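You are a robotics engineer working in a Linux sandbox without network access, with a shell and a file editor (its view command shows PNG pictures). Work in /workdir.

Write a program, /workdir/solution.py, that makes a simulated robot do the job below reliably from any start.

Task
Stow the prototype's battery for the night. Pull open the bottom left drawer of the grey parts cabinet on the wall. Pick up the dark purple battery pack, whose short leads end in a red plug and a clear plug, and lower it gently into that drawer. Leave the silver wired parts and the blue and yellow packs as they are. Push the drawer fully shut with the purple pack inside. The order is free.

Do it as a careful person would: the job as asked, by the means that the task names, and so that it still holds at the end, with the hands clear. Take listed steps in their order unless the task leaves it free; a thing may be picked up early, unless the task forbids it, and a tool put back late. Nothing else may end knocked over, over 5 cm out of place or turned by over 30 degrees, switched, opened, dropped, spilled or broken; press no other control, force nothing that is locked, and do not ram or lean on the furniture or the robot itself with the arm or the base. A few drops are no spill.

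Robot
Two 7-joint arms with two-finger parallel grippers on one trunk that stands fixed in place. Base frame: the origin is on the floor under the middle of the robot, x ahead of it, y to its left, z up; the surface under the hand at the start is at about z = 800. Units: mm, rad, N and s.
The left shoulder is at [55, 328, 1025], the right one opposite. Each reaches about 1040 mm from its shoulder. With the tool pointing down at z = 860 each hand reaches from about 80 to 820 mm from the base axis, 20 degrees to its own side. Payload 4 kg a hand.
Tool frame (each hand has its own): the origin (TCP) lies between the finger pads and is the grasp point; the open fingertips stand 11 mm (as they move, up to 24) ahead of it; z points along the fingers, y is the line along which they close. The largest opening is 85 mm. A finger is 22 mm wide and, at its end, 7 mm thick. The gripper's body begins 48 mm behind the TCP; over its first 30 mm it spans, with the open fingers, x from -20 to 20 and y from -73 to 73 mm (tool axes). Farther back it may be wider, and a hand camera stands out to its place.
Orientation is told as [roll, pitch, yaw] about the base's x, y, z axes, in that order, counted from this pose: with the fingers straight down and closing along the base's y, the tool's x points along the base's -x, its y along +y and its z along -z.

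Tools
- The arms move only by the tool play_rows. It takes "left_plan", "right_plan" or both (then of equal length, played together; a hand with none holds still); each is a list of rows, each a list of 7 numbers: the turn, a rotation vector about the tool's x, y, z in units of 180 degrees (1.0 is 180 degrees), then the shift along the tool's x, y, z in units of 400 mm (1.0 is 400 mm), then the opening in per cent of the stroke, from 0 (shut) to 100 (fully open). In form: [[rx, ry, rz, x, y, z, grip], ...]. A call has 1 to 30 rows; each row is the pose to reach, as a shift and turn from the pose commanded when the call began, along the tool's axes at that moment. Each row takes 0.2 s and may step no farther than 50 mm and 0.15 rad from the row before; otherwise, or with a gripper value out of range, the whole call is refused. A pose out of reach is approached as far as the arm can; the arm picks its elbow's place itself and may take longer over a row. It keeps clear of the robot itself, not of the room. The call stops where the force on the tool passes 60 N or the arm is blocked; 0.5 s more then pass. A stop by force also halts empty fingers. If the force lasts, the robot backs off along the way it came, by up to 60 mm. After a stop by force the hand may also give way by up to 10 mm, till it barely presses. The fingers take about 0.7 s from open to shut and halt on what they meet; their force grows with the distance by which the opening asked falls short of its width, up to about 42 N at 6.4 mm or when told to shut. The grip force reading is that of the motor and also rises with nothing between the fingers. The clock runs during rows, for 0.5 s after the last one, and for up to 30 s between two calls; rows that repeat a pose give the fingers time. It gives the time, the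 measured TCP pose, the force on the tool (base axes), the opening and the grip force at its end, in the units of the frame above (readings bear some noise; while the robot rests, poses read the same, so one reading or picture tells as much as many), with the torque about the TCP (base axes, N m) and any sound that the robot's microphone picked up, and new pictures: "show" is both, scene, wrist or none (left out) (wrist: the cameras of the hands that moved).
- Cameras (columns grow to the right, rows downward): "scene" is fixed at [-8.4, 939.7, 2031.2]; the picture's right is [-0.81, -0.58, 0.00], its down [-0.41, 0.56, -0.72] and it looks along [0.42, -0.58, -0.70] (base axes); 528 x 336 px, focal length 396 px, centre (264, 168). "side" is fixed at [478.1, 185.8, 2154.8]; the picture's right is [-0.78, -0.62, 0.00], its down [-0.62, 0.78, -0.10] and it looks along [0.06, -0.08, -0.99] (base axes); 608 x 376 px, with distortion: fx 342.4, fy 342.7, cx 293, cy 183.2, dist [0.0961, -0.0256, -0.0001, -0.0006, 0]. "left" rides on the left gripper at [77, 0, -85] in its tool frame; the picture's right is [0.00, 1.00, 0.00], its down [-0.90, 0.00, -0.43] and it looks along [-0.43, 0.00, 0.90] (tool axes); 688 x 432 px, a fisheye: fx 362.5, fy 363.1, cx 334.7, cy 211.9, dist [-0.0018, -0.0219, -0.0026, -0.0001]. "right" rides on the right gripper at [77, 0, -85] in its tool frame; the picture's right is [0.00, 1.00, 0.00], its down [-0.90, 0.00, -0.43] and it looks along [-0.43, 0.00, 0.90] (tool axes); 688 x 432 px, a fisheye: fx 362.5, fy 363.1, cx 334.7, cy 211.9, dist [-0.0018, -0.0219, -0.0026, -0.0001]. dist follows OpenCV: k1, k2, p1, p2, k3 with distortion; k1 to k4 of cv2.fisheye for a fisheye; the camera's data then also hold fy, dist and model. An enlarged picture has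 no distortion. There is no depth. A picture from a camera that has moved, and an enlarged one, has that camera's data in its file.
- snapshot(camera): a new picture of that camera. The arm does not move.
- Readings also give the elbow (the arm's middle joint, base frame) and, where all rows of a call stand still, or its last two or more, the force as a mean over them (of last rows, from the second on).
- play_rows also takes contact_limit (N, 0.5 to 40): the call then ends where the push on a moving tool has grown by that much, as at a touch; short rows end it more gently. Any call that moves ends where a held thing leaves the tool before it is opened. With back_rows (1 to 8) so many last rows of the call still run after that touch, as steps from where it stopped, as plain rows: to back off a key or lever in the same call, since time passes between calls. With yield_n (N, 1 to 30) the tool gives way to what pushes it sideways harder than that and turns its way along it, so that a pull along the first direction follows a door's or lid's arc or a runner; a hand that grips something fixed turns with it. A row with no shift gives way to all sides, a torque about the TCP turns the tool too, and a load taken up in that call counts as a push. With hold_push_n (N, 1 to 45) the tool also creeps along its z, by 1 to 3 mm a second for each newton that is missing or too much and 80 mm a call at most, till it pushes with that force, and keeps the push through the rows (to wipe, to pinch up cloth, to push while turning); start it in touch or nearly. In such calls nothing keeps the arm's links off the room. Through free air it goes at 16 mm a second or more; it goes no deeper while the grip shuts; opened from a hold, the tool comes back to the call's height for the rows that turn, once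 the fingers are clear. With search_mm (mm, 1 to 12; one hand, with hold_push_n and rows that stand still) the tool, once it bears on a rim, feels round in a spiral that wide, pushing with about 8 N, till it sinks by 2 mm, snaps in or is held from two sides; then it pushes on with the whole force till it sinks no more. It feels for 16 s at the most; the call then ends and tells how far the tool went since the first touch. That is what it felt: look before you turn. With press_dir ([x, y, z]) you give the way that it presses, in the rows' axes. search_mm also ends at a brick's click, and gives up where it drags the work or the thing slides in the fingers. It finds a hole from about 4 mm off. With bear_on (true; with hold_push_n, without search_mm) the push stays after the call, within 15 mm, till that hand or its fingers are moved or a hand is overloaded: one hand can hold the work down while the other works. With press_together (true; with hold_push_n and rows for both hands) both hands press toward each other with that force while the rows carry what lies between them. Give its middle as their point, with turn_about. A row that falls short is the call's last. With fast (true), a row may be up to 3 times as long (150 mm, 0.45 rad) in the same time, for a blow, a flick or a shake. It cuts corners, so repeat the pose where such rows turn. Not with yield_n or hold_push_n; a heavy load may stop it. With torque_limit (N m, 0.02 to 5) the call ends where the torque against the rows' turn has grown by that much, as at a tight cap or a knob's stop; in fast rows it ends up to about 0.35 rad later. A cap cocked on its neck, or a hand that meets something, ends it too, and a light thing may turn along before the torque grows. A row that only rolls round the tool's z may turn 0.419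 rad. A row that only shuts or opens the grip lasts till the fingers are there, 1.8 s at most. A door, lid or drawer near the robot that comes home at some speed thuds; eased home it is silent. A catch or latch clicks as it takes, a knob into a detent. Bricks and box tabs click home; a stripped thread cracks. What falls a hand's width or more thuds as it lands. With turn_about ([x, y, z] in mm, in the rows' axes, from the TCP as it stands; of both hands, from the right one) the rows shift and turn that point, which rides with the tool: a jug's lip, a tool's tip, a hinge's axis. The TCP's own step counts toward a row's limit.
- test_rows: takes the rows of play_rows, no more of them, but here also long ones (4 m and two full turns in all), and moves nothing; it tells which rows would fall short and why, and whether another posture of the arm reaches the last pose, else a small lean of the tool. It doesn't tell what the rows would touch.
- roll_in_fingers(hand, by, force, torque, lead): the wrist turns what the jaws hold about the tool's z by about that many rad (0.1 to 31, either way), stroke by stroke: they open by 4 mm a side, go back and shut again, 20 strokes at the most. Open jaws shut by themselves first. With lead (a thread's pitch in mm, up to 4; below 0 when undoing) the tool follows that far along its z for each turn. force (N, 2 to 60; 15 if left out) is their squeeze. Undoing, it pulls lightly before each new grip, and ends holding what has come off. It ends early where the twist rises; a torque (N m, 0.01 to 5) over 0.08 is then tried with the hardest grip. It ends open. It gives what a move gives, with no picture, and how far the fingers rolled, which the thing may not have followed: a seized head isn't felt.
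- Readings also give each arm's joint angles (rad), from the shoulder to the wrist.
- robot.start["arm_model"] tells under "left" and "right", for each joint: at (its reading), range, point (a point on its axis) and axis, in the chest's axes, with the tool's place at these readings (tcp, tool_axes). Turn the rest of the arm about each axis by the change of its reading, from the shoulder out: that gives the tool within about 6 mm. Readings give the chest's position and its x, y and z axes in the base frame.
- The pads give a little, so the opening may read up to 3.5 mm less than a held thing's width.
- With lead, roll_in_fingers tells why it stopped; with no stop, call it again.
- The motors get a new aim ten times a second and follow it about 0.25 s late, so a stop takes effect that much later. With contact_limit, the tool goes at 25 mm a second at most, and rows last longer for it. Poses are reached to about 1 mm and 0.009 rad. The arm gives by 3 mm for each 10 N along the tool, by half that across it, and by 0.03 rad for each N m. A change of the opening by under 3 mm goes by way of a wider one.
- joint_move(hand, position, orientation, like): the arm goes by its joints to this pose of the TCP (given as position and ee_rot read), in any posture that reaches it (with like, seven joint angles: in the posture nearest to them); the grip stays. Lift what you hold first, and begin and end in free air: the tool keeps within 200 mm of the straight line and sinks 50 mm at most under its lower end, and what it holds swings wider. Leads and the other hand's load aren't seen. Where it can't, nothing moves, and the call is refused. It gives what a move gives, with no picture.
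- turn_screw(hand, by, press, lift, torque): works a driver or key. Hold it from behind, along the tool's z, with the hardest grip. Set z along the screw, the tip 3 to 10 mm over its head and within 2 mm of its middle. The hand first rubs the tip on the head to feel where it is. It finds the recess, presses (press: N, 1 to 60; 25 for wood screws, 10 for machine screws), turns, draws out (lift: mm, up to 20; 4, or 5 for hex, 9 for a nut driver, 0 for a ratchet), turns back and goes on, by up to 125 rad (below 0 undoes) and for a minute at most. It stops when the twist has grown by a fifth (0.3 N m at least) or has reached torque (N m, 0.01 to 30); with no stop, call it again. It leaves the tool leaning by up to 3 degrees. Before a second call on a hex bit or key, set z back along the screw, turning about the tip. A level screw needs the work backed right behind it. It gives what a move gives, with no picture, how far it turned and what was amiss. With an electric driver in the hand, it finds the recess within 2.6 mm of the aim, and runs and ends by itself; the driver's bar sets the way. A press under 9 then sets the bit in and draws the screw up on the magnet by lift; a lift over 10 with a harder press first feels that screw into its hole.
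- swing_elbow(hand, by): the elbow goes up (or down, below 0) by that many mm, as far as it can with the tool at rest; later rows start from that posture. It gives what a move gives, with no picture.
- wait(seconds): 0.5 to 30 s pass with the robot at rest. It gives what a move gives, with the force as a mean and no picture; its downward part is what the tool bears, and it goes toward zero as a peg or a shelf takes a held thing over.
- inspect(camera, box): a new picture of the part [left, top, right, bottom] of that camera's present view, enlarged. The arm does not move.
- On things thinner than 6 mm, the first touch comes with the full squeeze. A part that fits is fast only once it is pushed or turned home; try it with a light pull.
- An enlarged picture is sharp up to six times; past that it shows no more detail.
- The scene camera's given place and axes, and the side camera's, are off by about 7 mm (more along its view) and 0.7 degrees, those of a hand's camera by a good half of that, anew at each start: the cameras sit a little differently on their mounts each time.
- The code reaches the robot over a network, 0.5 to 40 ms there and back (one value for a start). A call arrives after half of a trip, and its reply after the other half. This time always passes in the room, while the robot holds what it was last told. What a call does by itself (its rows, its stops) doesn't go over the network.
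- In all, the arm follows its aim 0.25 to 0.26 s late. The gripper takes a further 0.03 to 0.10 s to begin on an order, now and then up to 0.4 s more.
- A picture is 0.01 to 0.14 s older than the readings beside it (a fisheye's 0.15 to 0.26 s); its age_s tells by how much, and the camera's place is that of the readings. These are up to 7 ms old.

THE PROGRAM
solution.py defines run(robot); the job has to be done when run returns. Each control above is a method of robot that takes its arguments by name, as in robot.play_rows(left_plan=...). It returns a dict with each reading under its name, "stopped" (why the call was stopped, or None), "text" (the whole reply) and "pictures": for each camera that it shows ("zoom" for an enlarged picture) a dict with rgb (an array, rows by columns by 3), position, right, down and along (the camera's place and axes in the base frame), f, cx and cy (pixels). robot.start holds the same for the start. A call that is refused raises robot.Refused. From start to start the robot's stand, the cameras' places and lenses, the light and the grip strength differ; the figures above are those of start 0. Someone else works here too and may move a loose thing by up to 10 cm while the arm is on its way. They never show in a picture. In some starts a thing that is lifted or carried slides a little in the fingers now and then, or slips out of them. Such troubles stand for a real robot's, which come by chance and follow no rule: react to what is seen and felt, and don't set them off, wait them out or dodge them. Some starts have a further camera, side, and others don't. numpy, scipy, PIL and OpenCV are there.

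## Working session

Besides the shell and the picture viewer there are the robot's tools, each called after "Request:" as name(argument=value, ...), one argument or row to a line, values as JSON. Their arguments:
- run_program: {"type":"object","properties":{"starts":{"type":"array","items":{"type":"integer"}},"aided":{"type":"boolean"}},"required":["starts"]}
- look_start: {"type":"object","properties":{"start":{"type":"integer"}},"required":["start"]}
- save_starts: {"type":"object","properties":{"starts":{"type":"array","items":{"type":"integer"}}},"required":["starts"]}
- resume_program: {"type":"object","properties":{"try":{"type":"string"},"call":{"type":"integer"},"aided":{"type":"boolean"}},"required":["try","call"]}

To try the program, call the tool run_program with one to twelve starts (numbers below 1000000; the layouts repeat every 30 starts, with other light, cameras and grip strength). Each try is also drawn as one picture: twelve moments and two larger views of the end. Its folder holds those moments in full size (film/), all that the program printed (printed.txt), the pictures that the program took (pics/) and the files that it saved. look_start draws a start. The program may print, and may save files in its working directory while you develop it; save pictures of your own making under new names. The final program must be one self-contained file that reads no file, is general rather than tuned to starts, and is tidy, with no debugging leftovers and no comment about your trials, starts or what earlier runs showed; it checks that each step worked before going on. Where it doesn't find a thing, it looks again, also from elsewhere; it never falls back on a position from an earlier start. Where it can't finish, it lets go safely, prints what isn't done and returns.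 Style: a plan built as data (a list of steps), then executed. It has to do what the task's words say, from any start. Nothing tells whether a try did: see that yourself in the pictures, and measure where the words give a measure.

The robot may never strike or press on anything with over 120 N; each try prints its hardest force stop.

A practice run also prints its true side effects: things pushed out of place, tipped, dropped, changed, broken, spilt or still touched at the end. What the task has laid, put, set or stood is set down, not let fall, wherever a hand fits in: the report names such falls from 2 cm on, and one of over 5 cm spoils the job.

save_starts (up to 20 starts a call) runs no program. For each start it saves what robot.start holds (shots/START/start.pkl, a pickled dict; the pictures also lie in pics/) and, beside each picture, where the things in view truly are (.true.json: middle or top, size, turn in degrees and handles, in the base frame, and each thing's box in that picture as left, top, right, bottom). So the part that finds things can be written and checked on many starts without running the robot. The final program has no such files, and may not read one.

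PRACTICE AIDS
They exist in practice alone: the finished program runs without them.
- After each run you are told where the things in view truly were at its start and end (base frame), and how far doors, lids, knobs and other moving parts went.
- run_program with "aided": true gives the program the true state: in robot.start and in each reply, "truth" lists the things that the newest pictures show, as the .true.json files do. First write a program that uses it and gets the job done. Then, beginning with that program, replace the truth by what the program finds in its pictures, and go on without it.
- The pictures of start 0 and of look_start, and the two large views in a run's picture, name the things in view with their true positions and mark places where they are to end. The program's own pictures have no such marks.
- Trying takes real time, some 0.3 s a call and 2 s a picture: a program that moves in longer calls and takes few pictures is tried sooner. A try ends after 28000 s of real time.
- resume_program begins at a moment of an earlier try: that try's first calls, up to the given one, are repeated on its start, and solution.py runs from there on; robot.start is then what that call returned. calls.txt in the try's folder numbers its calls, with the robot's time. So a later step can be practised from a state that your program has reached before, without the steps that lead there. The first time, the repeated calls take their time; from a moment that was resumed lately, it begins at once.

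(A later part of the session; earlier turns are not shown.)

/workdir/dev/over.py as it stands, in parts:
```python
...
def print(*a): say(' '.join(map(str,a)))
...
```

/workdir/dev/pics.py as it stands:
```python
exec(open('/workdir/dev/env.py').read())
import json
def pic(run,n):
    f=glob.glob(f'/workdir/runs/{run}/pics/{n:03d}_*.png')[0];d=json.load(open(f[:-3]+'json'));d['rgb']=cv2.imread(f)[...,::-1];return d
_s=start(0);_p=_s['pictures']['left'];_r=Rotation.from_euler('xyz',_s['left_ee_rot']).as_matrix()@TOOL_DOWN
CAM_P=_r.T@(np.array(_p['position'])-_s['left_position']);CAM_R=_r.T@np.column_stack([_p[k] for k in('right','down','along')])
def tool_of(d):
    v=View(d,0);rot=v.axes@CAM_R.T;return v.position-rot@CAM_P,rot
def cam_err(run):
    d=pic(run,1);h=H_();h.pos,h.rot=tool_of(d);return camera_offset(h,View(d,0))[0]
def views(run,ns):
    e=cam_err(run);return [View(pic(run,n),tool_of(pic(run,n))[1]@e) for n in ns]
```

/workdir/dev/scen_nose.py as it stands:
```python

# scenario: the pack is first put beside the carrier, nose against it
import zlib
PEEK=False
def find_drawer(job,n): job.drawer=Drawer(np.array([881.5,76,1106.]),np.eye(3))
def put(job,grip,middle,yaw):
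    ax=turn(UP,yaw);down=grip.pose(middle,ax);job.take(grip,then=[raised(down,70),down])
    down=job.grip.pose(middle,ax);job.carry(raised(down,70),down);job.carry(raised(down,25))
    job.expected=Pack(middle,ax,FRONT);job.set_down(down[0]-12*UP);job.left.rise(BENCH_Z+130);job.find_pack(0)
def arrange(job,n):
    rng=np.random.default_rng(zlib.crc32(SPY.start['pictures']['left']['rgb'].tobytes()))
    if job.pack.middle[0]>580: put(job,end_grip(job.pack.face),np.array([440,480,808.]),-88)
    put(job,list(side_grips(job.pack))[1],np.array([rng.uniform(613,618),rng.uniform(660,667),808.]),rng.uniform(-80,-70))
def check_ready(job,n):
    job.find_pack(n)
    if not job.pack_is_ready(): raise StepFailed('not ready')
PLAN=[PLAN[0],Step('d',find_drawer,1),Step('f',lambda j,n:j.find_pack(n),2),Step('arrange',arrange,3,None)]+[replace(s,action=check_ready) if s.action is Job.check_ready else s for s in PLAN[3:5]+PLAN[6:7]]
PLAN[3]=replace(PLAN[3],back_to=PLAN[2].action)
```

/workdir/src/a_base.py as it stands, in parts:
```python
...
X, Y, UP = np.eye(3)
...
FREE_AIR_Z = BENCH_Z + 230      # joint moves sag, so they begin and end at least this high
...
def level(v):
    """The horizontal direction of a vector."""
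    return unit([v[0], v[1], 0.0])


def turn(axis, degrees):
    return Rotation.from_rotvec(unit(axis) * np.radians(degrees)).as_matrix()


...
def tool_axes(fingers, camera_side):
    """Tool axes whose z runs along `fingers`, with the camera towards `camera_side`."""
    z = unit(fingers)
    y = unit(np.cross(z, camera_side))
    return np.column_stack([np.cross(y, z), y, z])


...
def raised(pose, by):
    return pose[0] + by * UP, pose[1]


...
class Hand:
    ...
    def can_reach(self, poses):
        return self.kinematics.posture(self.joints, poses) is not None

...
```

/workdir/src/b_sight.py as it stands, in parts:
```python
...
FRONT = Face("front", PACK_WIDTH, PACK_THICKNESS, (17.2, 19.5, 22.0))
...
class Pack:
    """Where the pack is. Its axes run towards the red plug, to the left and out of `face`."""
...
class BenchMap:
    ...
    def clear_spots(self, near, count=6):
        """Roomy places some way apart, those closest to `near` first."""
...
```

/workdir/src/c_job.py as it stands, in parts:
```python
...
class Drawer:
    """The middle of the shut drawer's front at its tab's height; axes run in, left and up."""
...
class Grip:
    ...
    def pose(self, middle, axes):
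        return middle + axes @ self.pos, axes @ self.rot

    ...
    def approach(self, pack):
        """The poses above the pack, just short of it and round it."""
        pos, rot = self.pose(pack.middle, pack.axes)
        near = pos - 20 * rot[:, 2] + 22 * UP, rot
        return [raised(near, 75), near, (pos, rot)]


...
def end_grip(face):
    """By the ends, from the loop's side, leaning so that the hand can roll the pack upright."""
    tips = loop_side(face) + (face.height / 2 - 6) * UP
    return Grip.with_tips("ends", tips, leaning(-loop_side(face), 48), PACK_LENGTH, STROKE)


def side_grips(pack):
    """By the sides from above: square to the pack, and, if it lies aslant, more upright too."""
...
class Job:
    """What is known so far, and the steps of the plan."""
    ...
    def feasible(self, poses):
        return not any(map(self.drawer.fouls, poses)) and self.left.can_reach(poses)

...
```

```bash
cd /workdir && cat src/b_sight.py; cat dev/build.sh; cat dev/rec.py; cat dev/ends.py
```

```text
# ---------------------------------------------------------------------------- finding things

def outline_contrast(views, points, bright_side, gap):
    """For each row of outline points, how clearly the pictures show that outline (up to 1)."""
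    steps = [view.sample(view.shade, points + gap * bright_side, np.nan)
             - view.sample(view.shade, points - gap * bright_side, np.nan) for view in views]
    return np.nan_to_num(np.tanh(np.array(steps) / 0.8)).mean((0, 2))


def camera_offset(hand, view):
    """How far a hand camera sits from its given place, judged by the open finger pads."""
    edges = [(grid(np.linspace(-6, 6, 7), [43.1], [11]), [0, 0, 1]),
             (grid([-11], [43.1], np.linspace(-22, 4, 12)), [-1, 0, 0]),
             (grid([9.8], np.linspace(44, 48.5, 6), [9.6]), [0.6, 0, 0.8])]
    points = np.vstack([p * [1, side, 1] for p, _ in edges for side in (1, -1)])
    outward = np.vstack([np.tile(n, (2 * len(p), 1)) for p, n in edges]) @ hand.rot.T

    def score(gap):
        return lambda shifts: outline_contrast(
            [view], hand.pos + (points - shifts[:, None]) @ hand.rot.T, outward, gap)

    rough, _ = climb(score(1.5), np.zeros(3), [11] * 3, points=23, rounds=1)
    return climb(score(0.7), rough, [2] * 3, points=9, rounds=3)


def rectangle(length, width):
    """Points round a rectangle in a plane, each with the direction into the rectangle."""
    along, across = np.linspace(-0.45, 0.45, 12), np.linspace(-0.35, 0.35, 6)
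    sides = [(grid(along, [s / 2]), [0, -s]) for s in (1, -1)]
    sides += [(grid([s / 2], across), [-s, 0]) for s in (1, -1)]
    return (np.vstack([p for p, _ in sides]) * [length, width],
            np.vstack([np.tile(n, (len(p), 1)) for p, n in sides]))


def find_labels(views):
    """The places of the drawer labels on the wall ahead, from two or more pictures."""
    cell = 3.0
    wall = grid([0], np.arange(-600, 600, cell), np.arange(900, 1500, cell)).reshape(400, 200, 3)
    across, up = np.meshgrid(np.arange(-42, 43, cell), np.arange(-15, 31, cell), indexing="ij")
    label = (abs(across) < LABEL_SIZE[0] / 2) & (abs(up) < LABEL_SIZE[1] / 2)
    lettering = (abs(across) < 26) & (abs(up) < 4)
    tab = (abs(across) < 28) & (abs(up - TAB_ABOVE_LABEL) < 2)
    front = cv2.GaussianBlur(np.float32(label - 0.6 * lettering + 0.8 * tab), (0, 0), 0.6)
    ends = front - front.mean(0)    # long level edges do not match this

    def likeness(x):
        shades = [view.sample(view.shade, wall + x * X) for view in views]
        matches = [cv2.matchTemplate(shade, template, cv2.TM_CCOEFF_NORMED) * gain
                   for shade in shades for template, gain in ((front, 1), (ends, 1.6))]
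        return np.maximum(0, np.min(matches, 0))

    depths = views[0].position[0] + np.geomspace(280, 700, 80)
    volume = np.array([likeness(x) for x in depths])
    volume[np.abs(depths - depths[(volume ** 6).sum((1, 2)).argmax()]) > 50] = 0
    peaks = np.argwhere((volume == ndimage.maximum_filter(volume, (41, 21, 17))) & (volume > 0.5))
    places = np.array([wall[j, k] + [depths[i], -across.min(), -up.min()] for i, j, k in peaks])
    places = places.reshape(-1, 3)
    apart = np.abs(places[:, None] - places)
    in_line = ((apart[..., 1:].min(2) < 10) & (np.linalg.norm(apart, axis=2) < 130)).sum(1) - 1
    return places[in_line >= 1]


def fit_label(views, guess, axes, reach):
    """The middle of the drawer label near a guess, and how clearly it shows.

    `axes` has the directions into the cabinet, to the left and up as its columns."""
    points, inward = (p @ axes[:, 1:].T for p in rectangle(*LABEL_SIZE))

    def score(gap):
        return lambda shifts: outline_contrast(
            views, guess + (shifts @ axes.T)[:, None] + points, inward, gap)

    rough, _ = climb(score(1.8), np.zeros(3), reach, points=13, rounds=1)
    shift, contrast = climb(score(0.8), rough, [3, 2, 2])
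    return guess + axes @ shift, contrast


def fit_tab_height(views, label, axes):
    """How far above its label a drawer's pale tab is."""
    heights = np.arange(10, 30, 0.2)
    edge = label + grid([-TAB_DEPTH], np.linspace(-20, 20, 9), [0]) @ axes.T
    edge = edge + heights[:, None, None] * UP
    return heights[np.argmax(sum(outline_contrast(views, edge + 1.5 * side, -side, 0.8)
                                 for side in (UP, -UP)))]


@dataclass(frozen=True)
class Face:
    """A side of the pack that can lie uppermost."""
    name: str
    width: float
    height: float                   # of the pack as it then lies
    label: tuple = (0.0, 0.0, 0.0)  # its middle towards the red plug, its length and its width

    def template(self, u, v, sight=UP):
        """Weights for the three colours at places along and across the face, and an offset.

        `sight` points to the camera, in the face's axes; the flanks that it shows do not count."""
        def within(length, width, middle=(0, 0)):
            beyond = np.maximum(abs(u - middle[0]) - length / 2, abs(v - middle[1]) - width / 2)
            return ramp(beyond, 0.5, -0.5)

        def with_flanks(length, width):
            foot = sight[:2] * (self.height - 2) / max(sight[2], np.linalg.norm(sight[:2]))
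            return np.maximum(within(length, width), within(length, width, foot))

        size = PACK_LENGTH - 2.8, self.width - 2.4    # its edges are rounded
        label = within(*self.label[1:], (self.label[0], 0)) * (self.label[1] > 0)
        body = within(*size) - label
        margin = with_flanks(PACK_LENGTH + 8, self.width + 8) - with_flanks(*size)
        weights = np.dstack([body - 0.5 * (label + margin), 0.4 * (label - body), 0.7 * body])
        return weights, -(0.25 * body + 0.1 * label).sum()


FRONT = Face("front", PACK_WIDTH, PACK_THICKNESS, (17.2, 19.5, 22.0))
BACK = Face("back", PACK_WIDTH, PACK_THICKNESS)
SPINE = Face("spine", PACK_THICKNESS, PACK_WIDTH, (0.0, 40.2, 7.2))
BELLY = Face("belly", PACK_THICKNESS, PACK_WIDTH)


@dataclass
class Pack:
    """Where the pack is. Its axes run towards the red plug, to the left and out of `face`."""
    middle: np.ndarray
    axes: np.ndarray
    face: Face

    @property
    def nose(self):
        return self.axes[:, 0]

    @property
    def top(self):
        return self.middle + self.axes[:, 2] * self.face.height / 2

    @property
    def tilt(self):
        return np.degrees(np.arccos(min(self.axes[2, 2], 1)))

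    @property
    def bottom_z(self):
        return self.middle[2] - self.face.height / 2


def plane(middle, half, cell):
    """A level square of places; the first index runs along x and the second along y."""
    steps = np.arange(-half, half + cell / 2, cell)
    return middle + grid(steps, steps, [0]).reshape(len(steps), len(steps), 3)


def seen_colours(views, points):
    return np.mean([view.sample(view.colours, points) for view in views], 0)


def purple_spots(views, count=3):
    """Places where wide pictures of the bench show a purple patch of about the pack's size."""
    cell, heights = 4.0, BENCH_Z + np.arange(16, 120, 20)
    area = plane(np.array([730.0, 400.0, 0.0]), 550, cell)    # ahead, and not far to the right
    volume = []
    for z in heights:
        maps = [view.sample(view.colours, area + z * UP)[..., 0] for view in views]
        maps = np.sort([cv2.GaussianBlur(m, (0, 0), 10 / cell)
                        - 3 * cv2.GaussianBlur(m, (0, 0), 45 / cell) for m in maps], 0)
        volume.append(maps[-2:].mean(0))
    best, layer = np.max(volume, 0), np.argmax(volume, 0)
    peaks = np.argwhere((best == ndimage.maximum_filter(best, 35)) & (best > 0.02))
    peaks = sorted(map(tuple, peaks), key=lambda p: -best[p])[:count]
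    return [area[p] + heights[layer[p]] * UP for p in peaks]


def label_contrast(views, face, tops, axes, gap):
    """For rows of places of a face, how clearly the pictures show its label's outline."""
    points, inward = (p @ axes[:, :2].T for p in rectangle(*face.label[1:]))
    return outline_contrast(views, tops[:, None] + face.label[0] * axes[:, 0] + points, inward, gap)


def colour_match(view, face, top, axes):
    """How well a picture's colours fit a face of the pack at that pose (up to about 1)."""
    u, v = np.meshgrid(np.arange(-44, 44.1), np.arange(-27, 27.1), indexing="ij")
    weights, offset = face.template(u, v, (view.position - top) @ axes)
    colours = view.sample(view.colours, top + np.dstack([u, v]) @ axes[:, :2].T)
    return ((weights * colours).sum() + offset) / 1000


def shows_alike(views, pack):
    """Whether all pictures show the pack about as well, with no glare or finger on it."""
    matches = [colour_match(view, pack.face, pack.top, pack.axes) for view in views]
    return min(matches) > 0.55 * max(matches)


def purple_area(view, place):
    """How much purple, in mm², a picture shows around a place."""
    return view.sample(view.colours, plane(place, 90, 1.0))[..., 0].sum()


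def face_match(views, face, top, axes):
    """The colour match, plus the label's outline, which shows even under a sheen."""
    outline = label_contrast(views, face, top[None], axes, 0.8)[0] if face.label[1] else 0
    return np.mean([colour_match(view, face, top, axes) for view in views]) + 0.3 * outline


def refine_face(views, face, top, axes, free):
    """Fits a face's pose; `free` picks among its three shifts and three turns."""
    def pose(values):
        change = np.zeros(6)
        change[list(free)] = values
        spin = Rotation.from_rotvec(np.radians(change[3:])).as_matrix()
        return top + change[:3], axes @ spin, 0.0003 * (change[3:5] ** 2).sum() ** 0.9

    def cost(values):
        place, rot, tilt_penalty = pose(values)
        return tilt_penalty - face_match(views, face, place, rot)

    simplex = np.vstack([np.zeros(len(free)), 3 * np.eye(len(free))])
    fit = optimize.minimize(cost, simplex[0], method="Nelder-Mead",
                            options={"initial_simplex": simplex, "xatol": 0.1, "fatol": 1e-3})
    return (*pose(fit.x)[:2], -fit.fun)


def red_plug_area(views, pack):
    """How much solid red, in mm², lies ahead of the pack where its red plug belongs."""
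    places = grid(np.arange(38, 85.0), np.arange(-35, 35.0), [0]).reshape(47, 70, 3)
    places = pack.middle + places @ pack.axes.T
    return np.median([cv2.morphologyEx(view.sample(view.colours, places)[..., 2], cv2.MORPH_OPEN,
                                       np.ones((3, 3))).sum() for view in views])


def fit_pack(views, guess, floor):
    """The pack near a guess and above a floor, from close pictures of it, or None."""
    cell = 1.5
    area = plane(guess, 90, cell)
    heights = np.arange(max(floor + 10 - guess[2], -45), 46, 2.0)
    maps = [np.array([view.sample(view.colours, area[::2, ::2] + z * UP)[..., 0] for view in views])
            for z in heights]
    agreement = [(m.sum(0) ** 2).sum() / (1 + (m ** 2).sum()) for m in maps]
    area = area + heights[np.argmax(agreement)] * UP
    colours = seen_colours(views, area)

    fits, window = [], plane(np.zeros(3), 42, cell)
    for face in (FRONT, BACK, SPINE, BELLY):
        candidates = []
        for yaw in range(0, 360 if face is FRONT else 180, 6):
            axes = turn(UP, yaw)
            weights, offset = face.template(window @ axes[:, 0], window @ axes[:, 1])
            match = offset + sum(cv2.filter2D(colours[..., k], -1, weights[..., k],
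                                              borderType=cv2.BORDER_CONSTANT) for k in range(3))
            candidates.append((match.max(), area.reshape(-1, 3)[match.argmax()], axes))
        _, top, axes = max(candidates, key=lambda candidate: candidate[0])
        rolls = (0, -LOOP_TILT) if face is FRONT else (0,)
        fits += [(face, *refine_face(views, face, top, axes @ turn(X, roll), range(6)))
                 for roll in rolls]
    face, top, axes, match = max(fits, key=lambda fit: fit[3])
    if min(match, max(colour_match(view, face, top, axes) for view in views)) < GOOD_MATCH:
        return None
    if axes[2, 2] > np.cos(np.radians(7)):
        axes = np.column_stack([level(axes[:, 0]), np.cross(UP, level(axes[:, 0])), UP])
    top[2] = max(top[2], floor + face.height)
    ways = [axes] if face is FRONT else [axes, axes * [-1, -1, 1]]
    packs = [Pack(top - axes[:, 2] * face.height / 2, way, face) for way in ways]
    return max(packs, key=lambda pack: red_plug_area(views, pack))


class BenchMap:
    """How far each place on the bench is from the nearest thing, edge or unseen part."""
    CELL = 5.0

    def __init__(self, views):
        self.places = plane(np.array([500.0, 350.0, BENCH_Z]), 550, self.CELL)
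        bare = np.zeros(self.places.shape[:2], bool)
        for view in views:
            rough = cv2.morphologyEx(view.shade, cv2.MORPH_GRADIENT, np.ones((7, 7))) > 0.22
            plain = ~rough & (view.balanced.min(2) > 0.35)
            bare |= view.sample(np.float32(plain), self.places) > 0.9
        self.room = ndimage.distance_transform_edt(np.pad(bare, 1))[1:-1, 1:-1] * self.CELL

    def room_at(self, place):
        index = np.round((place[:2] - self.places[0, 0, :2]) / self.CELL).astype(int)
        return self.room[tuple(np.clip(index, 0, len(self.room) - 1))]

    def clear_spots(self, near, count=6):
        """Roomy places some way apart, those closest to `near` first."""
        merit = 2 * np.minimum(self.room, 150) - np.linalg.norm(self.places - near, axis=2) / 2
        merit[self.room < 90] = -np.inf
        spots = []
        while len(spots) < count and merit.max() > -np.inf:
            spots.append(self.places.reshape(-1, 3)[merit.argmax()])
            merit[np.linalg.norm(self.places - spots[-1], axis=2) < 90] = -np.inf
        return spots


def slide_in_hand(view, pack):
    """How far a held pack's long label is from where it should be, and how clearly it shows."""
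    def score(gap):
        return lambda slides: label_contrast(
            [view], SPINE, pack.top + slides @ pack.axes.T, pack.axes, gap)

    rough, _ = climb(score(0.8), np.zeros(3), [18, 8, 12], points=25, rounds=1)
    slide, contrast = climb(score(0.4), rough, [2, 0.5, 2])
    return pack.axes @ (slide * [1, 0, 1]), contrast
#!/bin/sh
cd /workdir && cat src/*.py dev/over.py $1 > solution.py && python -c "import solution" ; rm -f trace.txt
import sys,re,glob
for d in sorted(glob.glob(f'/workdir/runs/{sys.argv[1]}*')):
    print('####',d[14:])
    for l in open(d+'/trace.txt'):
        m=re.search(r'pur\[ ?([^]]*)\] ([-\d.]+) (\d+)',l);t=m and f"  T[{' '.join(m[1].split())}] {float(m[2]):.0f} t{m[3]}" or ''
        if l.startswith(' fit_pack'): print('  F',re.sub(r'\.\d?(?=[ \]])','',re.sub(r' +',' ',l.split('->')[1].split('|')[0])).strip(),t)
        elif l.startswith('@DROP'): print(' DROP',re.sub(r'\.\d?| at','',l[5:]).strip())
        elif l.startswith(('Could','Not done')) and 'held thing' not in l: print('  !',l.split(':',1)[1].strip()[:70] if l[0]=='C' else 'NOT DONE')
        elif 'refused' in l: print('  refused')
import sys,glob,cv2,numpy as np
runs=sorted(glob.glob(f'runs/{sys.argv[1]}_start*'))
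T=[]
for r in runs:
    z=sorted(glob.glob(r+'/pics/*_zoom.png'))
    a=cv2.resize(cv2.imread(z[-4]),(300,300),interpolation=cv2.INTER_AREA);b=cv2.resize(cv2.imread(z[-1]),(200,200),interpolation=cv2.INTER_AREA)
    b=np.vstack([b,np.zeros((100,200,3),'u1')]);cv2.putText(b,r.split('start')[1],(10,260),0,1,(0,255,255),2)
    T.append(np.hstack([a,b]))
while len(T)%3: T.append(T[0]*0)
cv2.imwrite('view/ends.png',np.vstack([np.hstack(T[i:i+3]) for i in range(0,len(T),3)]))
```

```bash
cd /workdir && python - <<'E'
s=open('dev/scen_nose.py').read()
s=s.replace("    if job.pack.middle[0]>580: put(job,end_grip(job.pack.face),np.array([440,480,808.]),-88)\n",
"""    if job.pack.middle[2]>830:
        g=end_grip(job.pack.face)
        for spot in job.bench.clear_spots(np.array([520,380,800.])):
            m=spot+8*UP;d=g.pose(m,turn(UP,-88))
            if job.feasible([*g.approach(job.pack)[::-1],raised(d,70),d]): break
        put(job,g,m,-88)
""")
open('dev/scen_nose.py','w').write(s)
E
dev/build.sh dev/scen_nose.py; grep -n "43" runs/033_start43/trace.txt | head -3; python dev/rec.py 033_start43 | tail -30
```

```text
9:      [6] l [ 399.4  301.2 1093. ] w85.3 F[-0.9  0.3  0. ] q[ 0.1 -0.2 -0.   2.   0.1  0.9 -0.2] el1435.2 
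20: fit_pack [620. 610. 856.] -> front[621.7 604.1 844.4] -87.1 t0 m0.86 | D0.0 pur[619 605 843] -88.0 0 red[608 541 846] 162.0 82
24: last look front[619.9 602.8 844.4] -87.3 t0 m0.90 | D0.0 pur[619 605 843] -88.0 0 red[608 541 846] 162.0 82 cle[616 676 848] -151.0 86
  F front[621 604 844] -87 t0 m0.86   T[619 605 843] -88 t0
 DROP [605 602 902]
  F front[620 655 829] -85 t27 m0.92   T[617 657 829] -86 t26
  F front[619 656 829] -84 t27 m0.89   T[617 657 829] -86 t26
 DROP [604 661 887]
  F front[619 665 817] -70 t20 m0.33   T[616 667 818] -71 t32
  F front[618 665 817] -69 t29 m0.64   T[616 667 818] -71 t32
  ! the pack is no longer where it was seen.
  F front[619 666 821] -71 t23 m0.29   T[616 667 818] -71 t32
  F front[617 664 817] -68 t29 m0.63   T[616 667 818] -71 t32
  ! the fingers were held up on their way to the pack.
  F front[618 665 818] -71 t23 m0.34   T[616 666 818] -72 t32
  F front[617 664 818 ] -68 t34 m0.65   T[616 666 818] -72 t32
  ! the fingers were held up on their way to the pack.
  F front[618 665 819] -71 t24 m0.32   T[616 666 818] -72 t32
  F front[618 664 817] -68 t33 m0.67   T[616 666 818] -72 t32
  ! the fingers were held up on their way to the pack.
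  F front[619 666 819] -72 t20 m0.24   T[616 666 818] -72 t32
  F front[619 665 816] -67 t23 m0.57   T[616 666 818] -72 t32
  ! the fingers were held up on their way to the pack.
  F front[620 666 819] -72 t17 m0.24   T[616 667 818] -71 t32
  F front[617 665 816] -69 t30 m0.64   T[616 667 818] -71 t32
  ! the fingers were held up on their way to the pack.
  F front[618 665 819] -70 t25 m0.27   T[616 667 818] -71 t32
  F front[619 665 816] -67 t22 m0.56   T[616 667 818] -71 t32
  ! the fingers were held up on their way to the pack.
  F front[618 666 818 ] -71 t22 m0.25   T[616 667 818] -71 t32
  F front[617 664 818 ] -67 t28 m0.64   T[616 667 818] -71 t32
  ! the fingers were held up on their way to the pack.
  ! NOT DONE
```

Request:
run_program(
  starts=[43,44,45,46],
  aided=true,
)

```text
start 43: the program ran to its end; ended at 361 s after 189 calls; force stops 0; side effects: none; picture: runs/038_start43/film.png
truly, at the start (base frame, mm): bottom left parts cabinet drawer middle [955.0, 76.0, 1089.0], slid to 0.0 (shut 0.0, open 125.0); purple battery pack middle [619.0, 605.0, 843.0], turned -88.0 degrees; bottom left parts cabinet drawer inside top [956.0, 76.0, 1072.0], turned -90.0 degrees; parts dish middle [600.0, -295.0, 821.0], turned -90.0 degrees; bare spare frame middle [534.0, -130.0, 801.0], turned -20.0 degrees; red battery plug middle [608.0, 541.0, 846.0], turned 162.0 degrees; blue spare pack middle [620.0, 205.0, 808.0], turned 0.0 degrees
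truly, at the end (base frame, mm): bottom left parts cabinet drawer middle [955.0, 76.0, 1089.0], slid to 0.0 (shut 0.0, open 125.0); purple battery pack middle [348.0, 305.0, 814.0], turned -123.0 degrees; bottom left parts cabinet drawer inside top [956.0, 76.0, 1072.0], turned -90.0 degrees; black sleeved pack cable middle [359.0, 338.0, 827.0]; black pack lead middle [350.0, 294.0, 808.0]; red balance lead middle [374.0, 342.0, 810.0]; red pack lead middle [351.0, 294.0, 807.0]; red battery plug middle [316.0, 248.0, 822.0], turned 69.0 degrees; black balance lead middle [374.0, 343.0, 809.0]; black balance lead middle [374.0, 343.0, 807.0]; black balance lead middle [373.0, 344.0, 805.0]; clear balance plug middle [392.0, 361.0, 814.0], turned -123.0 degrees; blue spare pack middle [620.0, 205.0, 808.0], turned 0.0 degrees; parts dish middle [600.0, -295.0, 821.0], turned -90.0 degrees; yellow spare pack middle [620.0, 135.0, 808.0], turned 0.0 degrees; bare spare frame middle [534.0, -130.0, 801.0], turned -20.0 degrees
truly, parts that move: bottom left parts cabinet drawer slides from 0 (shut) to 125 (open) mm: 0 at the start, 0 to 0 on the way, 0 at the end; charger mode dial turns from -40 (shut) to 40 (open) degrees: -40 at the start, -40 to -40 on the way, -40 at the end

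start 44: the program ran to its end; ended at 512 s after 340 calls; force stops 0; side effects: none; picture: runs/038_start44/film.png
truly, at the start (base frame, mm): bottom left parts cabinet drawer middle [955.0, 76.0, 1089.0], slid to 0.0 (shut 0.0, open 125.0); purple battery pack middle [619.0, 605.0, 843.0], turned -88.0 degrees; bottom left parts cabinet drawer inside top [956.0, 76.0, 1072.0], turned -90.0 degrees; parts dish middle [600.0, -295.0, 821.0], turned -90.0 degrees; bare spare frame middle [534.0, -130.0, 801.0], turned -20.0 degrees; red battery plug middle [608.0, 541.0, 846.0], turned 162.0 degrees; blue spare pack middle [620.0, 205.0, 808.0], turned 0.0 degrees
truly, at the end (base frame, mm): bottom left parts cabinet drawer middle [955.0, 76.0, 1089.0], slid to 0.0 (shut 0.0, open 125.0); purple battery pack middle [617.0, 667.0, 818.0], turned -75.0 degrees; bottom left parts cabinet drawer inside top [956.0, 76.0, 1072.0], turned -90.0 degrees; red battery plug middle [625.0, 607.0, 842.0], turned 168.0 degrees; sleeved voltage regulator middle [651.0, 607.0, 839.0], turned -95.0 degrees; axle carrier middle [627.0, 606.0, 823.0], turned -89.0 degrees; red slip ring lead middle [653.0, 646.0, 835.0]; black slip ring lead middle [654.0, 644.0, 833.0]; red regulator lead middle [651.0, 643.0, 827.0]; red pack lead middle [628.0, 664.0, 826.0]; black pack lead middle [627.0, 663.0, 825.0]; black regulator lead middle [654.0, 641.0, 827.0]; LED strip offcut middle [594.0, 638.0, 804.0]; slip ring plug middle [665.0, 647.0, 832.0], turned 104.0 degrees; slip ring socket middle [663.0, 646.0, 828.0], turned 104.0 degrees; red slip ring lead middle [678.0, 653.0, 834.0]
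truly, parts that move: bottom left parts cabinet drawer slides from 0 (shut) to 125 (open) mm: 0 at the start, 0 to 0 on the way, 0 at the end; charger mode dial turns from -40 (shut) to 40 (open) degrees: -40 at the start, -40 to -40 on the way, -40 at the end

start 45: the program ran to its end; ended at 379 s after 207 calls; force stops 0; side effects: none; picture: runs/038_start45/film.png
truly, at the start (base frame, mm): bottom left parts cabinet drawer middle [955.0, 76.0, 1089.0], slid to 0.0 (shut 0.0, open 125.0); purple battery pack middle [619.0, 605.0, 843.0], turned -88.0 degrees; bottom left parts cabinet drawer inside top [956.0, 76.0, 1072.0], turned -90.0 degrees; parts dish middle [600.0, -295.0, 821.0], turned -90.0 degrees; bare spare frame middle [534.0, -130.0, 801.0], turned -20.0 degrees; red battery plug middle [608.0, 541.0, 846.0], turned 162.0 degrees; blue spare pack middle [620.0, 205.0, 808.0], turned 0.0 degrees
truly, at the end (base frame, mm): bottom left parts cabinet drawer middle [955.0, 76.0, 1089.0], slid to 0.0 (shut 0.0, open 125.0); purple battery pack middle [341.0, 275.0, 814.0], turned -126.0 degrees; bottom left parts cabinet drawer inside top [956.0, 76.0, 1072.0], turned -90.0 degrees; black sleeved pack cable middle [354.0, 307.0, 828.0]; red balance lead middle [369.0, 311.0, 811.0]; black balance lead middle [369.0, 312.0, 809.0]; black pack lead middle [343.0, 264.0, 808.0]; black balance lead middle [369.0, 312.0, 808.0]; red pack lead middle [344.0, 264.0, 807.0]; black balance lead middle [369.0, 312.0, 805.0]; red battery plug middle [305.0, 221.0, 822.0], turned 64.0 degrees; clear balance plug middle [388.0, 329.0, 814.0], turned -177.0 degrees; blue spare pack middle [620.0, 205.0, 808.0], turned 0.0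 degrees; parts dish middle [600.0, -295.0, 821.0], turned -90.0 degrees; yellow spare pack middle [620.0, 135.0, 808.0], turned 0.0 degrees; bare spare frame middle [534.0, -130.0, 801.0], turned -20.0 degrees
truly, parts that move: bottom left parts cabinet drawer slides from 0 (shut) to 125 (open) mm: 0 at the start, 0 to 0 on the way, 0 at the end; charger mode dial turns from -40 (shut) to 40 (open) degrees: -40 at the start, -40 to -40 on the way, -40 at the end

start 46: the program ran to its end; ended at 557 s after 368 calls; force stops 0; side effects: none; picture: runs/038_start46/film.png
truly, at the start (base frame, mm): bottom left parts cabinet drawer middle [955.0, 76.0, 1089.0], slid to 0.0 (shut 0.0, open 125.0); purple battery pack middle [619.0, 605.0, 843.0], turned -88.0 degrees; bottom left parts cabinet drawer inside top [956.0, 76.0, 1072.0], turned -90.0 degrees; parts dish middle [600.0, -295.0, 821.0], turned -90.0 degrees; bare spare frame middle [534.0, -130.0, 801.0], turned -20.0 degrees; red battery plug middle [608.0, 541.0, 846.0], turned 162.0 degrees; blue spare pack middle [620.0, 205.0, 808.0], turned 0.0 degrees
truly, at the end (base frame, mm): bottom left parts cabinet drawer middle [955.0, 76.0, 1089.0], slid to 0.0 (shut 0.0, open 125.0); purple battery pack middle [617.0, 668.0, 819.0], turned -77.0 degrees; bottom left parts cabinet drawer inside top [956.0, 76.0, 1072.0], turned -90.0 degrees; red battery plug middle [620.0, 608.0, 842.0], turned 163.0 degrees; sleeved voltage regulator middle [652.0, 604.0, 839.0], turned -88.0 degrees; axle carrier middle [627.0, 607.0, 823.0], turned -87.0 degrees; red slip ring lead middle [650.0, 643.0, 837.0]; black slip ring lead middle [651.0, 642.0, 835.0]; red regulator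 lead middle [649.0, 641.0, 829.0]; black regulator lead middle [652.0, 639.0, 829.0]; red pack lead middle [627.0, 664.0, 826.0]; black pack lead middle [626.0, 664.0, 825.0]; slip ring plug middle [664.0, 647.0, 833.0], turned 108.0 degrees; slip ring socket middle [661.0, 645.0, 829.0], turned 108.0 degrees; LED strip offcut middle [594.0, 638.0, 804.0]; red slip ring lead middle [678.0, 653.0, 834.0]
truly, parts that move: bottom left parts cabinet drawer slides from 0 (shut) to 125 (open) mm: 0 at the start, 0 to 0 on the way, 0 at the end; charger mode dial turns from -40 (shut) to 40 (open) degrees: -40 at the start, -40 to -40 on the way, -40 at the end
```

```bash
cd /workdir && python dev/rec.py 038
```

```text
#### 038_start43
  F front[621 603 843] -86 t0 m0.90   T[619 605 843] -88 t0
  F front[414 626 809] -86 t0 m0.77   T[412 628 809] -88 t2
  F front[414 626 808 ] -86 t0 m0.92   T[412 628 809] -88 t2
  F front[618 662 819] -68 t30 m0.59   T[617 663 819] -70 t35
  F front[618 662 819] -68 t30 m0.58   T[617 663 819] -70 t35
  F front[621 663 818] -65 t22 m0.62   T[617 663 819] -70 t35
  ! the fingers were held up on their way to the pack.
  F front[618 662 819] -68 t30 m0.58   T[617 663 819] -70 t36
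  F front[618 662 818] -67 t36 m0.76   T[617 663 819] -70 t36
  refused
  F front[357 304 808] 130 t14 m0.90   T[354 303 809] 131 t3
  ! not ready.
  F spine[347 303 814] -123 t0 m0.59   T[348 305 814] -123 t90
#### 038_start44
  F front[617 602 843] -87 t0 m0.93   T[619 605 843] -88 t0
  F front[415 651 810] -85 t17 m0.89   T[416 655 811] -87 t12
  F front[617 665 820] -71 t15 m0.37   T[617 666 819] -75 t33
  F front[615 663 817] -72 t34 m0.77   T[617 666 819] -75 t33
  F front[617 664 819] -71 t17 m0.36   T[617 666 819] -75 t33
  F front[617 663 817] -70 t25 m0.67   T[617 666 819] -75 t33
  ! the fingers were held up on their way to the pack.
  F front[618 665 820] -71 t17 m0.32   T[617 667 818] -75 t33
  F front[617 663 816] -69 t22 m0.63   T[617 667 818] -75 t33
  ! the left hand has no posture for [622. 663. 954.].
  F front[617 665 820] -71 t17 m0.31   T[617 667 818] -75 t33
  F front[616 663 816] -69 t24 m0.64   T[617 667 818] -75 t33
  ! the left hand has no posture for [622. 663. 953.].
  F front[615 663 818] -73 t24 m0.35   T[617 667 818] -75 t33
  F front[615 663 817 ] -72 t33 m0.74   T[617 667 818] -75 t33
  ! the left hand has no posture for [611. 677. 949.].
  F front[618 665 821 ] -72 t13 m0.33   T[617 667 818] -75 t33
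  F front[617 663 816] -69 t24 m0.65   T[617 667 818] -75 t33
  ! the left hand has no posture for [622. 663. 954.].
  F front[615 664 818] -73 t27 m0.38   T[617 667 818] -75 t33
  F front[616 663 817] -70 t26 m0.64   T[617 667 818] -75 t33
  ! the left hand has no posture for [622. 663. 954.].
  F front[617 664 820] -71 t17 m0.34   T[617 667 818] -75 t33
  F front[617 663 816 ] -70 t25 m0.66   T[617 667 818] -75 t33
  ! the left hand has no posture for [622. 662. 953.].
  F front[615 664 818] -73 t25 m0.39   T[617 667 818] -75 t33
  F front[617 664 817] -70 t20 m0.62   T[617 667 818] -75 t33
  ! the left hand has no posture for [622. 663. 954.].
  F front[617 665 820] -71 t16 m0.32   T[617 667 818] -75 t33
  F front[617 663 817 ] -70 t24 m0.63   T[617 667 818] -75 t33
  ! the left hand has no posture for [622. 663. 954.].
  F front[618 665 820] -71 t17 m0.33   T[617 667 818] -75 t33
  F front[616 663 817] -69 t25 m0.63   T[617 667 818] -75 t33
  ! the left hand has no posture for [622. 663. 954.].
  ! NOT DONE
#### 038_start45
  F front[617 603 842] -87 t0 m0.93   T[619 605 843] -88 t0
  F front[411 649 808 ] -87 t0 m0.66   T[412 651 808] -88 t0
  F front[411 649 808 ] -87 t0 m0.87   T[412 651 808] -88 t0
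  F front[615 663 818 ] -79 t24 m0.19   T[616 665 818] -80 t29
  F front[613 663 820] -76 t26 m0.60   T[616 665 818] -80 t29
  F front[614 663 818 ] -79 t24 m0.18   T[616 665 818] -80 t29
  F front[615 662 817] -76 t22 m0.64   T[616 665 818] -80 t29
  ! the fingers were held up on their way to the pack.
  F None m0.00   T[618 665 816] -85 t19
  F front[616 663 815 ] -83 t20 m0.53   T[618 665 816] -85 t19
  F front[349 269 808] 123 t16 m0.85   T[348 271 809] 124 t3
  ! not ready.
  F spine[340 275 814 ] -126 t0 m0.56   T[341 275 814] -126 t89
#### 038_start46
  F front[620 604 842 ] -87 t0 m0.92   T[619 605 843] -88 t0
  F front[460 682 808] -48 t13 m0.89   T[460 684 809] -49 t3
  F front[461 683 809] -48 t0 m0.75   T[460 684 809] -49 t3
  F front[461 683 808] -48 t0 m0.87   T[460 684 809] -49 t3
  F front[617 667 818] -75 t29 m0.58   T[617 668 819] -77 t34
  F front[619 667 817] -73 t21 m0.71   T[617 668 819] -77 t34
  F front[618 668 819] -76 t26 m0.46   T[617 668 819] -77 t34
  F front[619 667 818 ] -73 t23 m0.71   T[617 668 819] -77 t34
  ! the fingers were held up on their way to the pack.
  F front[618 667 818] -76 t25 m0.50   T[617 668 819] -77 t34
  F front[619 668 818] -73 t22 m0.72   T[617 668 819] -77 t34
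  ! the left hand has no posture for [624. 667. 956.].
  F front[618 668 819] -76 t26 m0.48   T[617 668 819] -77 t34
  F front[619 668 818 ] -73 t22 m0.71   T[617 668 819] -77 t34
  ! the left hand has no posture for [624. 667. 955.].
  F front[617 667 819] -76 t26 m0.48   T[617 668 819] -77 t34
  F front[619 667 818 ] -73 t22 m0.70   T[617 668 819] -77 t34
  ! the left hand has no posture for [624. 666. 955.].
  F front[617 667 818] -75 t26 m0.47   T[617 668 819] -77 t34
  F front[617 667 818] -74 t34 m0.82   T[617 668 819] -77 t34
  ! the left hand has no posture for [613. 682. 950.].
  F front[617 667 818] -76 t29 m0.50   T[617 668 819] -77 t34
  F front[616 667 818 ] -74 t34 m0.82   T[617 668 819] -77 t34
  ! the left hand has no posture for [613. 682. 950.].
  F front[618 668 819] -76 t27 m0.52   T[617 668 819] -77 t34
  F front[619 667 818 ] -72 t22 m0.71   T[617 668 819] -77 t34
  ! the left hand has no posture for [625. 666. 955.].
  F front[617 667 819] -76 t27 m0.47   T[617 668 819] -77 t34
  F front[617 666 817] -75 t34 m0.81   T[617 668 819] -77 t34
  ! the left hand has no posture for [614. 682. 949.].
  F front[617 667 818] -76 t28 m0.48   T[617 668 819] -77 t34
  F front[619 668 818] -73 t22 m0.70   T[617 668 819] -77 t34
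  ! the left hand has no posture for [625. 666. 955.].
  F front[617 667 818] -75 t27 m0.48   T[617 668 819] -77 t34
  F front[617 667 818] -75 t35 m0.82   T[617 668 819] -77 t34
  ! the left hand has no posture for [613. 682. 950.].
  ! NOT DONE
```

```bash
cd /workdir && cat dev/t14.py dev/env.py dev/sub.py; sed -n '/held up/,+30p' runs/038_start44/trace.txt | cut -c1-220 | head -50
```

```text
exec(open('/workdir/dev/pics.py').read())
class R:
    start=start(0);Refused=KeyError
job=Job(R);job.drawer=Drawer(np.array([881.5,76,1106.]),np.eye(3))
L=log('033_start43');W=[view_of(r) for r in L if r['hand']=='left' and not r['args']][1:5];job.bench=BenchMap(W)
z=[view_of(r) for r in L if r['n'] in(94,96,98,101,104,107,110,113,116)];g=np.array([618,665,818.]);z.sort(key=lambda v:-purple_area(v,g))
job.pack=p=fit_pack(z[:4],g,800);print(p.middle,p.axes,p.tilt)
job.left.joints=np.array([-0.2,0.9,0.9,1.4,-1.2,1,1])
for gr in (*side_grips(p),end_grip(FRONT)):
    A=gr.approach(p);print(gr.name,A[2][0],A[2][1][:,2],[job.drawer.fouls(a) for a in A],job.left.can_reach(A))
job.failed_grips=['ends'];t=time.time();gr,tg,_=job.plan_transfer();print(gr.name,tg.middle,tg.nose,time.time()-t)
print(job.bench.clear_spots(np.array([374,335,800.])))
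c=gr.as_closed(p,*gr.pose(p.middle,p.axes));print(c.pos,c.rot)
import pickle,glob,sys,time
import numpy as np
np.set_printoptions(precision=2,suppress=True,linewidth=170)
for f in sorted(glob.glob('/workdir/src/*.py')): exec(compile(open(f).read(),f,'exec'))
def start(s): return pickle.load(open(f'/workdir/shots/{s}/start.pkl','rb'))
def view_of(r):
    v=View.__new__(View);v.__dict__.update(r['view']);v.rgb=cv2.imdecode(np.frombuffer(v.rgb,'u1'),1).astype('f4');return v
def log(run): return pickle.load(open(glob.glob(f'/workdir/runs/{run}*/log.pkl')[0],'rb'))
def save(f,im): cv2.imwrite(f,np.clip(im,0,255).astype('u1')[...,::-1] if im.ndim==3 else np.clip(im,0,255).astype('u1'))
def tile(ims,cols,h=None):
    if h: ims=[cv2.resize(i,(int(i.shape[1]*h/i.shape[0]),h),interpolation=cv2.INTER_AREA if i.shape[0]>h else cv2.INTER_CUBIC) for i in ims]
    ims=[np.dstack([i]*3) if i.ndim==2 else i for i in ims]
    rows=[np.hstack([np.pad(j,((0,max(k.shape[0] for k in ims[i:i+cols])-j.shape[0]),(0,2),(0,0))) for j in ims[i:i+cols]]) for i in range(0,len(ims),cols)]
    W=max(r.shape[1] for r in rows)
    return np.vstack([np.pad(r,((0,2),(0,W-r.shape[1]),(0,0))) for r in rows])
class H_: pass
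def calibrated(L):
    """views of a log with the camera offsets applied"""
    off={}
    for r in L:
        if r['tag']=='start':
            h=H_();h.pos,h.rot=r['pos'],r['rot'];off[r['hand']]=camera_offset(h,view_of(r))[0]
    def vs(tag,sl=slice(None)):
        out=[]
        for r in [r for r in L if r['tag']==tag][sl]:
            v=view_of(r);v.position=v.position+r['rot']@off[r['hand']];v.r=r;out.append(v)
        return out
    return vs
RUNS=['011','012_start1','012_start3','012_start4','012_start5']+[f'016_start{i}' for i in range(6,12)]
def sub(f,pairs):
    s=open(f).read()
    for a,b in pairs:
        assert s.count(a)==1,(f,a,s.count(a))
        s=s.replace(a,b)
    open(f,'w').write(s)
Could not stand the pack on a clear patch: the fingers were held up on their way to the pack.
== [113] 191.8s free the left hand
      [114] l [608.1 665.8 873.9] w85.2 F[ 0.6 -0.7  0.1] q[-1.2  1.  -1.1  1.5 -2.3 -0.7  2.9] el1248.7 
      [115] l [608.4 664.7 929.9] w85.2 F[ 0.2  0.4 -0.7] q[-1.2  1.  -1.1  1.3 -2.4 -1.   2.9] el1272.0 
== [115] 194.7s find the purple pack
      [117] l [570.  714.4 945.5] w85.2 F[ 0.3  0.1 -0.1] q[-1.2  0.8 -1.   1.5 -2.3 -0.9  2.6] el1321.4 
      [119] l [602.9 660.2 943.3] w85.2 F[ 0.4 -0.9  0.5] q[-1.1  0.8 -0.9  1.5 -2.2 -0.8  2.5] el1331.0 
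      [121] l [635.5 603.3 945.3] w85.2 F[-1.1  0.3  0.4] q[-0.9  0.8 -0.9  1.5 -2.2 -0.9  2.4] el1334.5 
 fit_pack [617.2 663.1 817.3] -> front[618.  665.1 820.4] -71.2 t17 m0.32 | D0.0 pur[617 667 818] -75.0 33 red[625 607 842] 168.0 105
      [124] l [632.7 621.9 966.1] w85.2 F[ 0.3 -0.4  0.1] q[-0.6  0.8 -0.8  1.1 -2.2 -1.4  2.6] el1307.7 
      [127] l [630.7 678.4 973.3] w85.2 F[ 0.   0.1 -0.6] q[-0.8  1.  -0.9  0.6 -2.4 -1.6  2.9] el1240.5 
      [130] l [582.6 705.6 962.7] w85.2 F[0.  0.2 0.6] q[-1.2  1.  -1.2  1.1 -2.5 -1.2  2.8] el1251.4 
      [133] l [536.9 675.2 949. ] w85.2 F[-0.4  0.4  0.2] q[-1.6  0.9 -1.3  1.8 -2.1 -0.5  2.5] el1294.5 
      [136] l [536.1 622.4 943.1] w85.2 F[-1.   0.1 -0.9] q[-0.3  0.4  0.4  2.2 -2.5  0.3  2.5] el1411.6 
      [139] l [581.9 594.4 950. ] w85.2 F[0.4 0.4 0.1] q[ 0.2  0.5  0.6  1.9 -2.6 -0.3  2.5] el1390.4 
 fit_pack [618.  665.1 820.4] -> front[617.4 663.8 816.9] -69.8 t22 m0.63 | D0.0 pur[617 667 818] -75.0 33 red[625 607 842] 168.0 105
== [140] 219.9s stand the pack on a clear patch
Could not stand the pack on a clear patch: the left hand has no posture for [622. 663. 954.].
== [140] 219.9s free the left hand
== [140] 219.9s find the purple pack
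      [142] l [570.1 716.1 944.2] w85.2 F[-0.3 -0.6 -0.2] q[-0.9  0.6 -0.4  1.5 -2.9 -0.7  3.1] el1366.0 
      [144] l [603.6 661.1 944.3] w85.2 F[0.1 0.6 1. ] q[-0.8  0.6 -0.5  1.5 -2.7 -0.7  2.8] el1364.5 
      [146] l [638.  602.3 944. ] w85.2 F[ 0.8 -0.2  0.8] q[-0.8  0.7 -0.6  1.5 -2.5 -0.7  2.6] el1357.5 
 fit_pack [617.4 663.8 816.9] -> front[617.8 665.  820.1] -71.1 t17 m0.31 | D0.0 pur[617 667 818] -75.0 33 red[625 607 842] 168.0 105
      [149] l [631.1 621.6 967.5] w85.2 F[ 0.9 -0.1 -1.4] q[-0.5  0.8 -0.5  1.1 -2.4 -1.2  2.7] el1329.4 
      [152] l [631.7 678.7 971.3] w85.2 F[-0.4 -0.7 -0.2] q[-0.7  1.  -0.7  0.6 -2.5 -1.6  3. ] el1252.6 
      [155] l [580.8 704.1 963.4] w85.2 F[0.5 0.1 0.6] q[-1.2  1.  -1.2  1.1 -2.5 -1.2  2.8] el1249.6 
      [158] l [535.2 675.7 948. ] w85.2 F[0.5 0.  0.3] q[-1.6  0.9 -1.3  1.8 -2.2 -0.5  2.5] el1296.9 
      [161] l [537.4 620.1 942. ] w85.2 F[ 0.  -0.8  0.3] q[-0.3  0.4  0.4  2.2 -2.5  0.3  2.5] el1413.1 
      [164] l [583.1 595.4 950.4] w85.2 F[-0.3  1.  -0.6] q[ 0.1  0.5  0.5  1.9 -2.5 -0.3  2.4] el1389.2 
 fit_pack [617.8 665.  820.1] -> front[616.8 663.6 816.6] -69.5 t24 m0.64 | D0.0 pur[617 667 818] -75.0 33 red[625 607 842] 168.0 105
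```

```bash
cd /workdir && cat > dev/t15.py <<'E'
exec(open('/workdir/dev/pics.py').read())
class R:
    start=start(0);Refused=KeyError
job=Job(R);job.drawer=Drawer(np.array([881.5,76,1106.]),np.eye(3))
h=job.left;h.joints=np.array([0.2,0.5,0.6,1.9,-2.6,-0.3,2.5])
for roll in (-22,-34):
    p=Pack(np.array([617,663.8,817.]),turn(UP,-70)@turn(X,roll),FRONT)
    for gr in (*side_grips(p),end_grip(FRONT)):
        A=gr.approach(p);pos,rot=A[0];rot=tool_axes(rot[:,2]-UP,rot[:,0]);inw=level(h.kinematics.shoulder-pos)
        E=[h.can_reach([(np.array([*pos[:2],FREE_AIR_Z])+b*inw,rot),*A]) for b in (0,80,160)]
        print(roll,gr.name,A[0][0],A[2][1][:,2],h.can_reach(A),E)
E
python dev/t15.py
```

```text
-22 sides 0 1 [628.32 677.65 952.05] [-0.27 -0.32 -0.91] False [False, False, False]
-22 sides 0 -1 [634.58 660.46 952.05] [-0.42  0.07 -0.91] False [False, False, False]
-22 sides 0.4 1 [622.44 675.52 952.88] [-0.14 -0.27 -0.95] False [False, False, False]
-22 sides 0.4 -1 [628.7  658.32 952.88] [-0.28  0.12 -0.95] False [False, False, False]
-22 sides 0.7 1 [618.1  673.93 952.85] [-0.03 -0.23 -0.97] False [False, False, False]
-22 sides 0.7 -1 [624.35 656.74 952.85] [-0.18  0.16 -0.97] True [False, True, True]
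-22 sides 1 1 [613.87 672.4  952.29] [ 0.07 -0.2  -0.98] True [True, True, True]
-22 sides 1 -1 [620.13 655.2  952.29] [-0.07  0.2  -0.98] True [True, True, True]
-22 ends [601.18 658.04 950.38] [ 0.41  0.15 -0.9 ] True [True, True, True]
-34 sides 0 1 [635.44 680.25 948.02] [-0.44 -0.38 -0.81] False [False, False, False]
-34 sides 0 -1 [641.69 663.05 948.02] [-0.59  0.01 -0.81] False [False, False, False]
-34 sides 0.4 1 [626.76 677.09 950.87] [-0.25 -0.31 -0.92] False [False, False, False]
-34 sides 0.4 -1 [633.01 659.89 950.87] [-0.39  0.08 -0.92] False [False, False, False]
-34 sides 0.7 1 [620.21 674.7  951.46] [-0.09 -0.25 -0.96] False [False, False, False]
-34 sides 0.7 -1 [626.46 657.51 951.46] [-0.23  0.14 -0.96] False [False, False, False]
-34 sides 1 1 [613.87 672.4  950.79] [ 0.07 -0.2  -0.98] True [True, True, True]
-34 sides 1 -1 [620.13 655.2  950.79] [-0.07  0.2  -0.98] True [True, True, True]
-34 ends [608.63 660.75 953.09] [ 0.23  0.08 -0.97] True [True, True, True]
```

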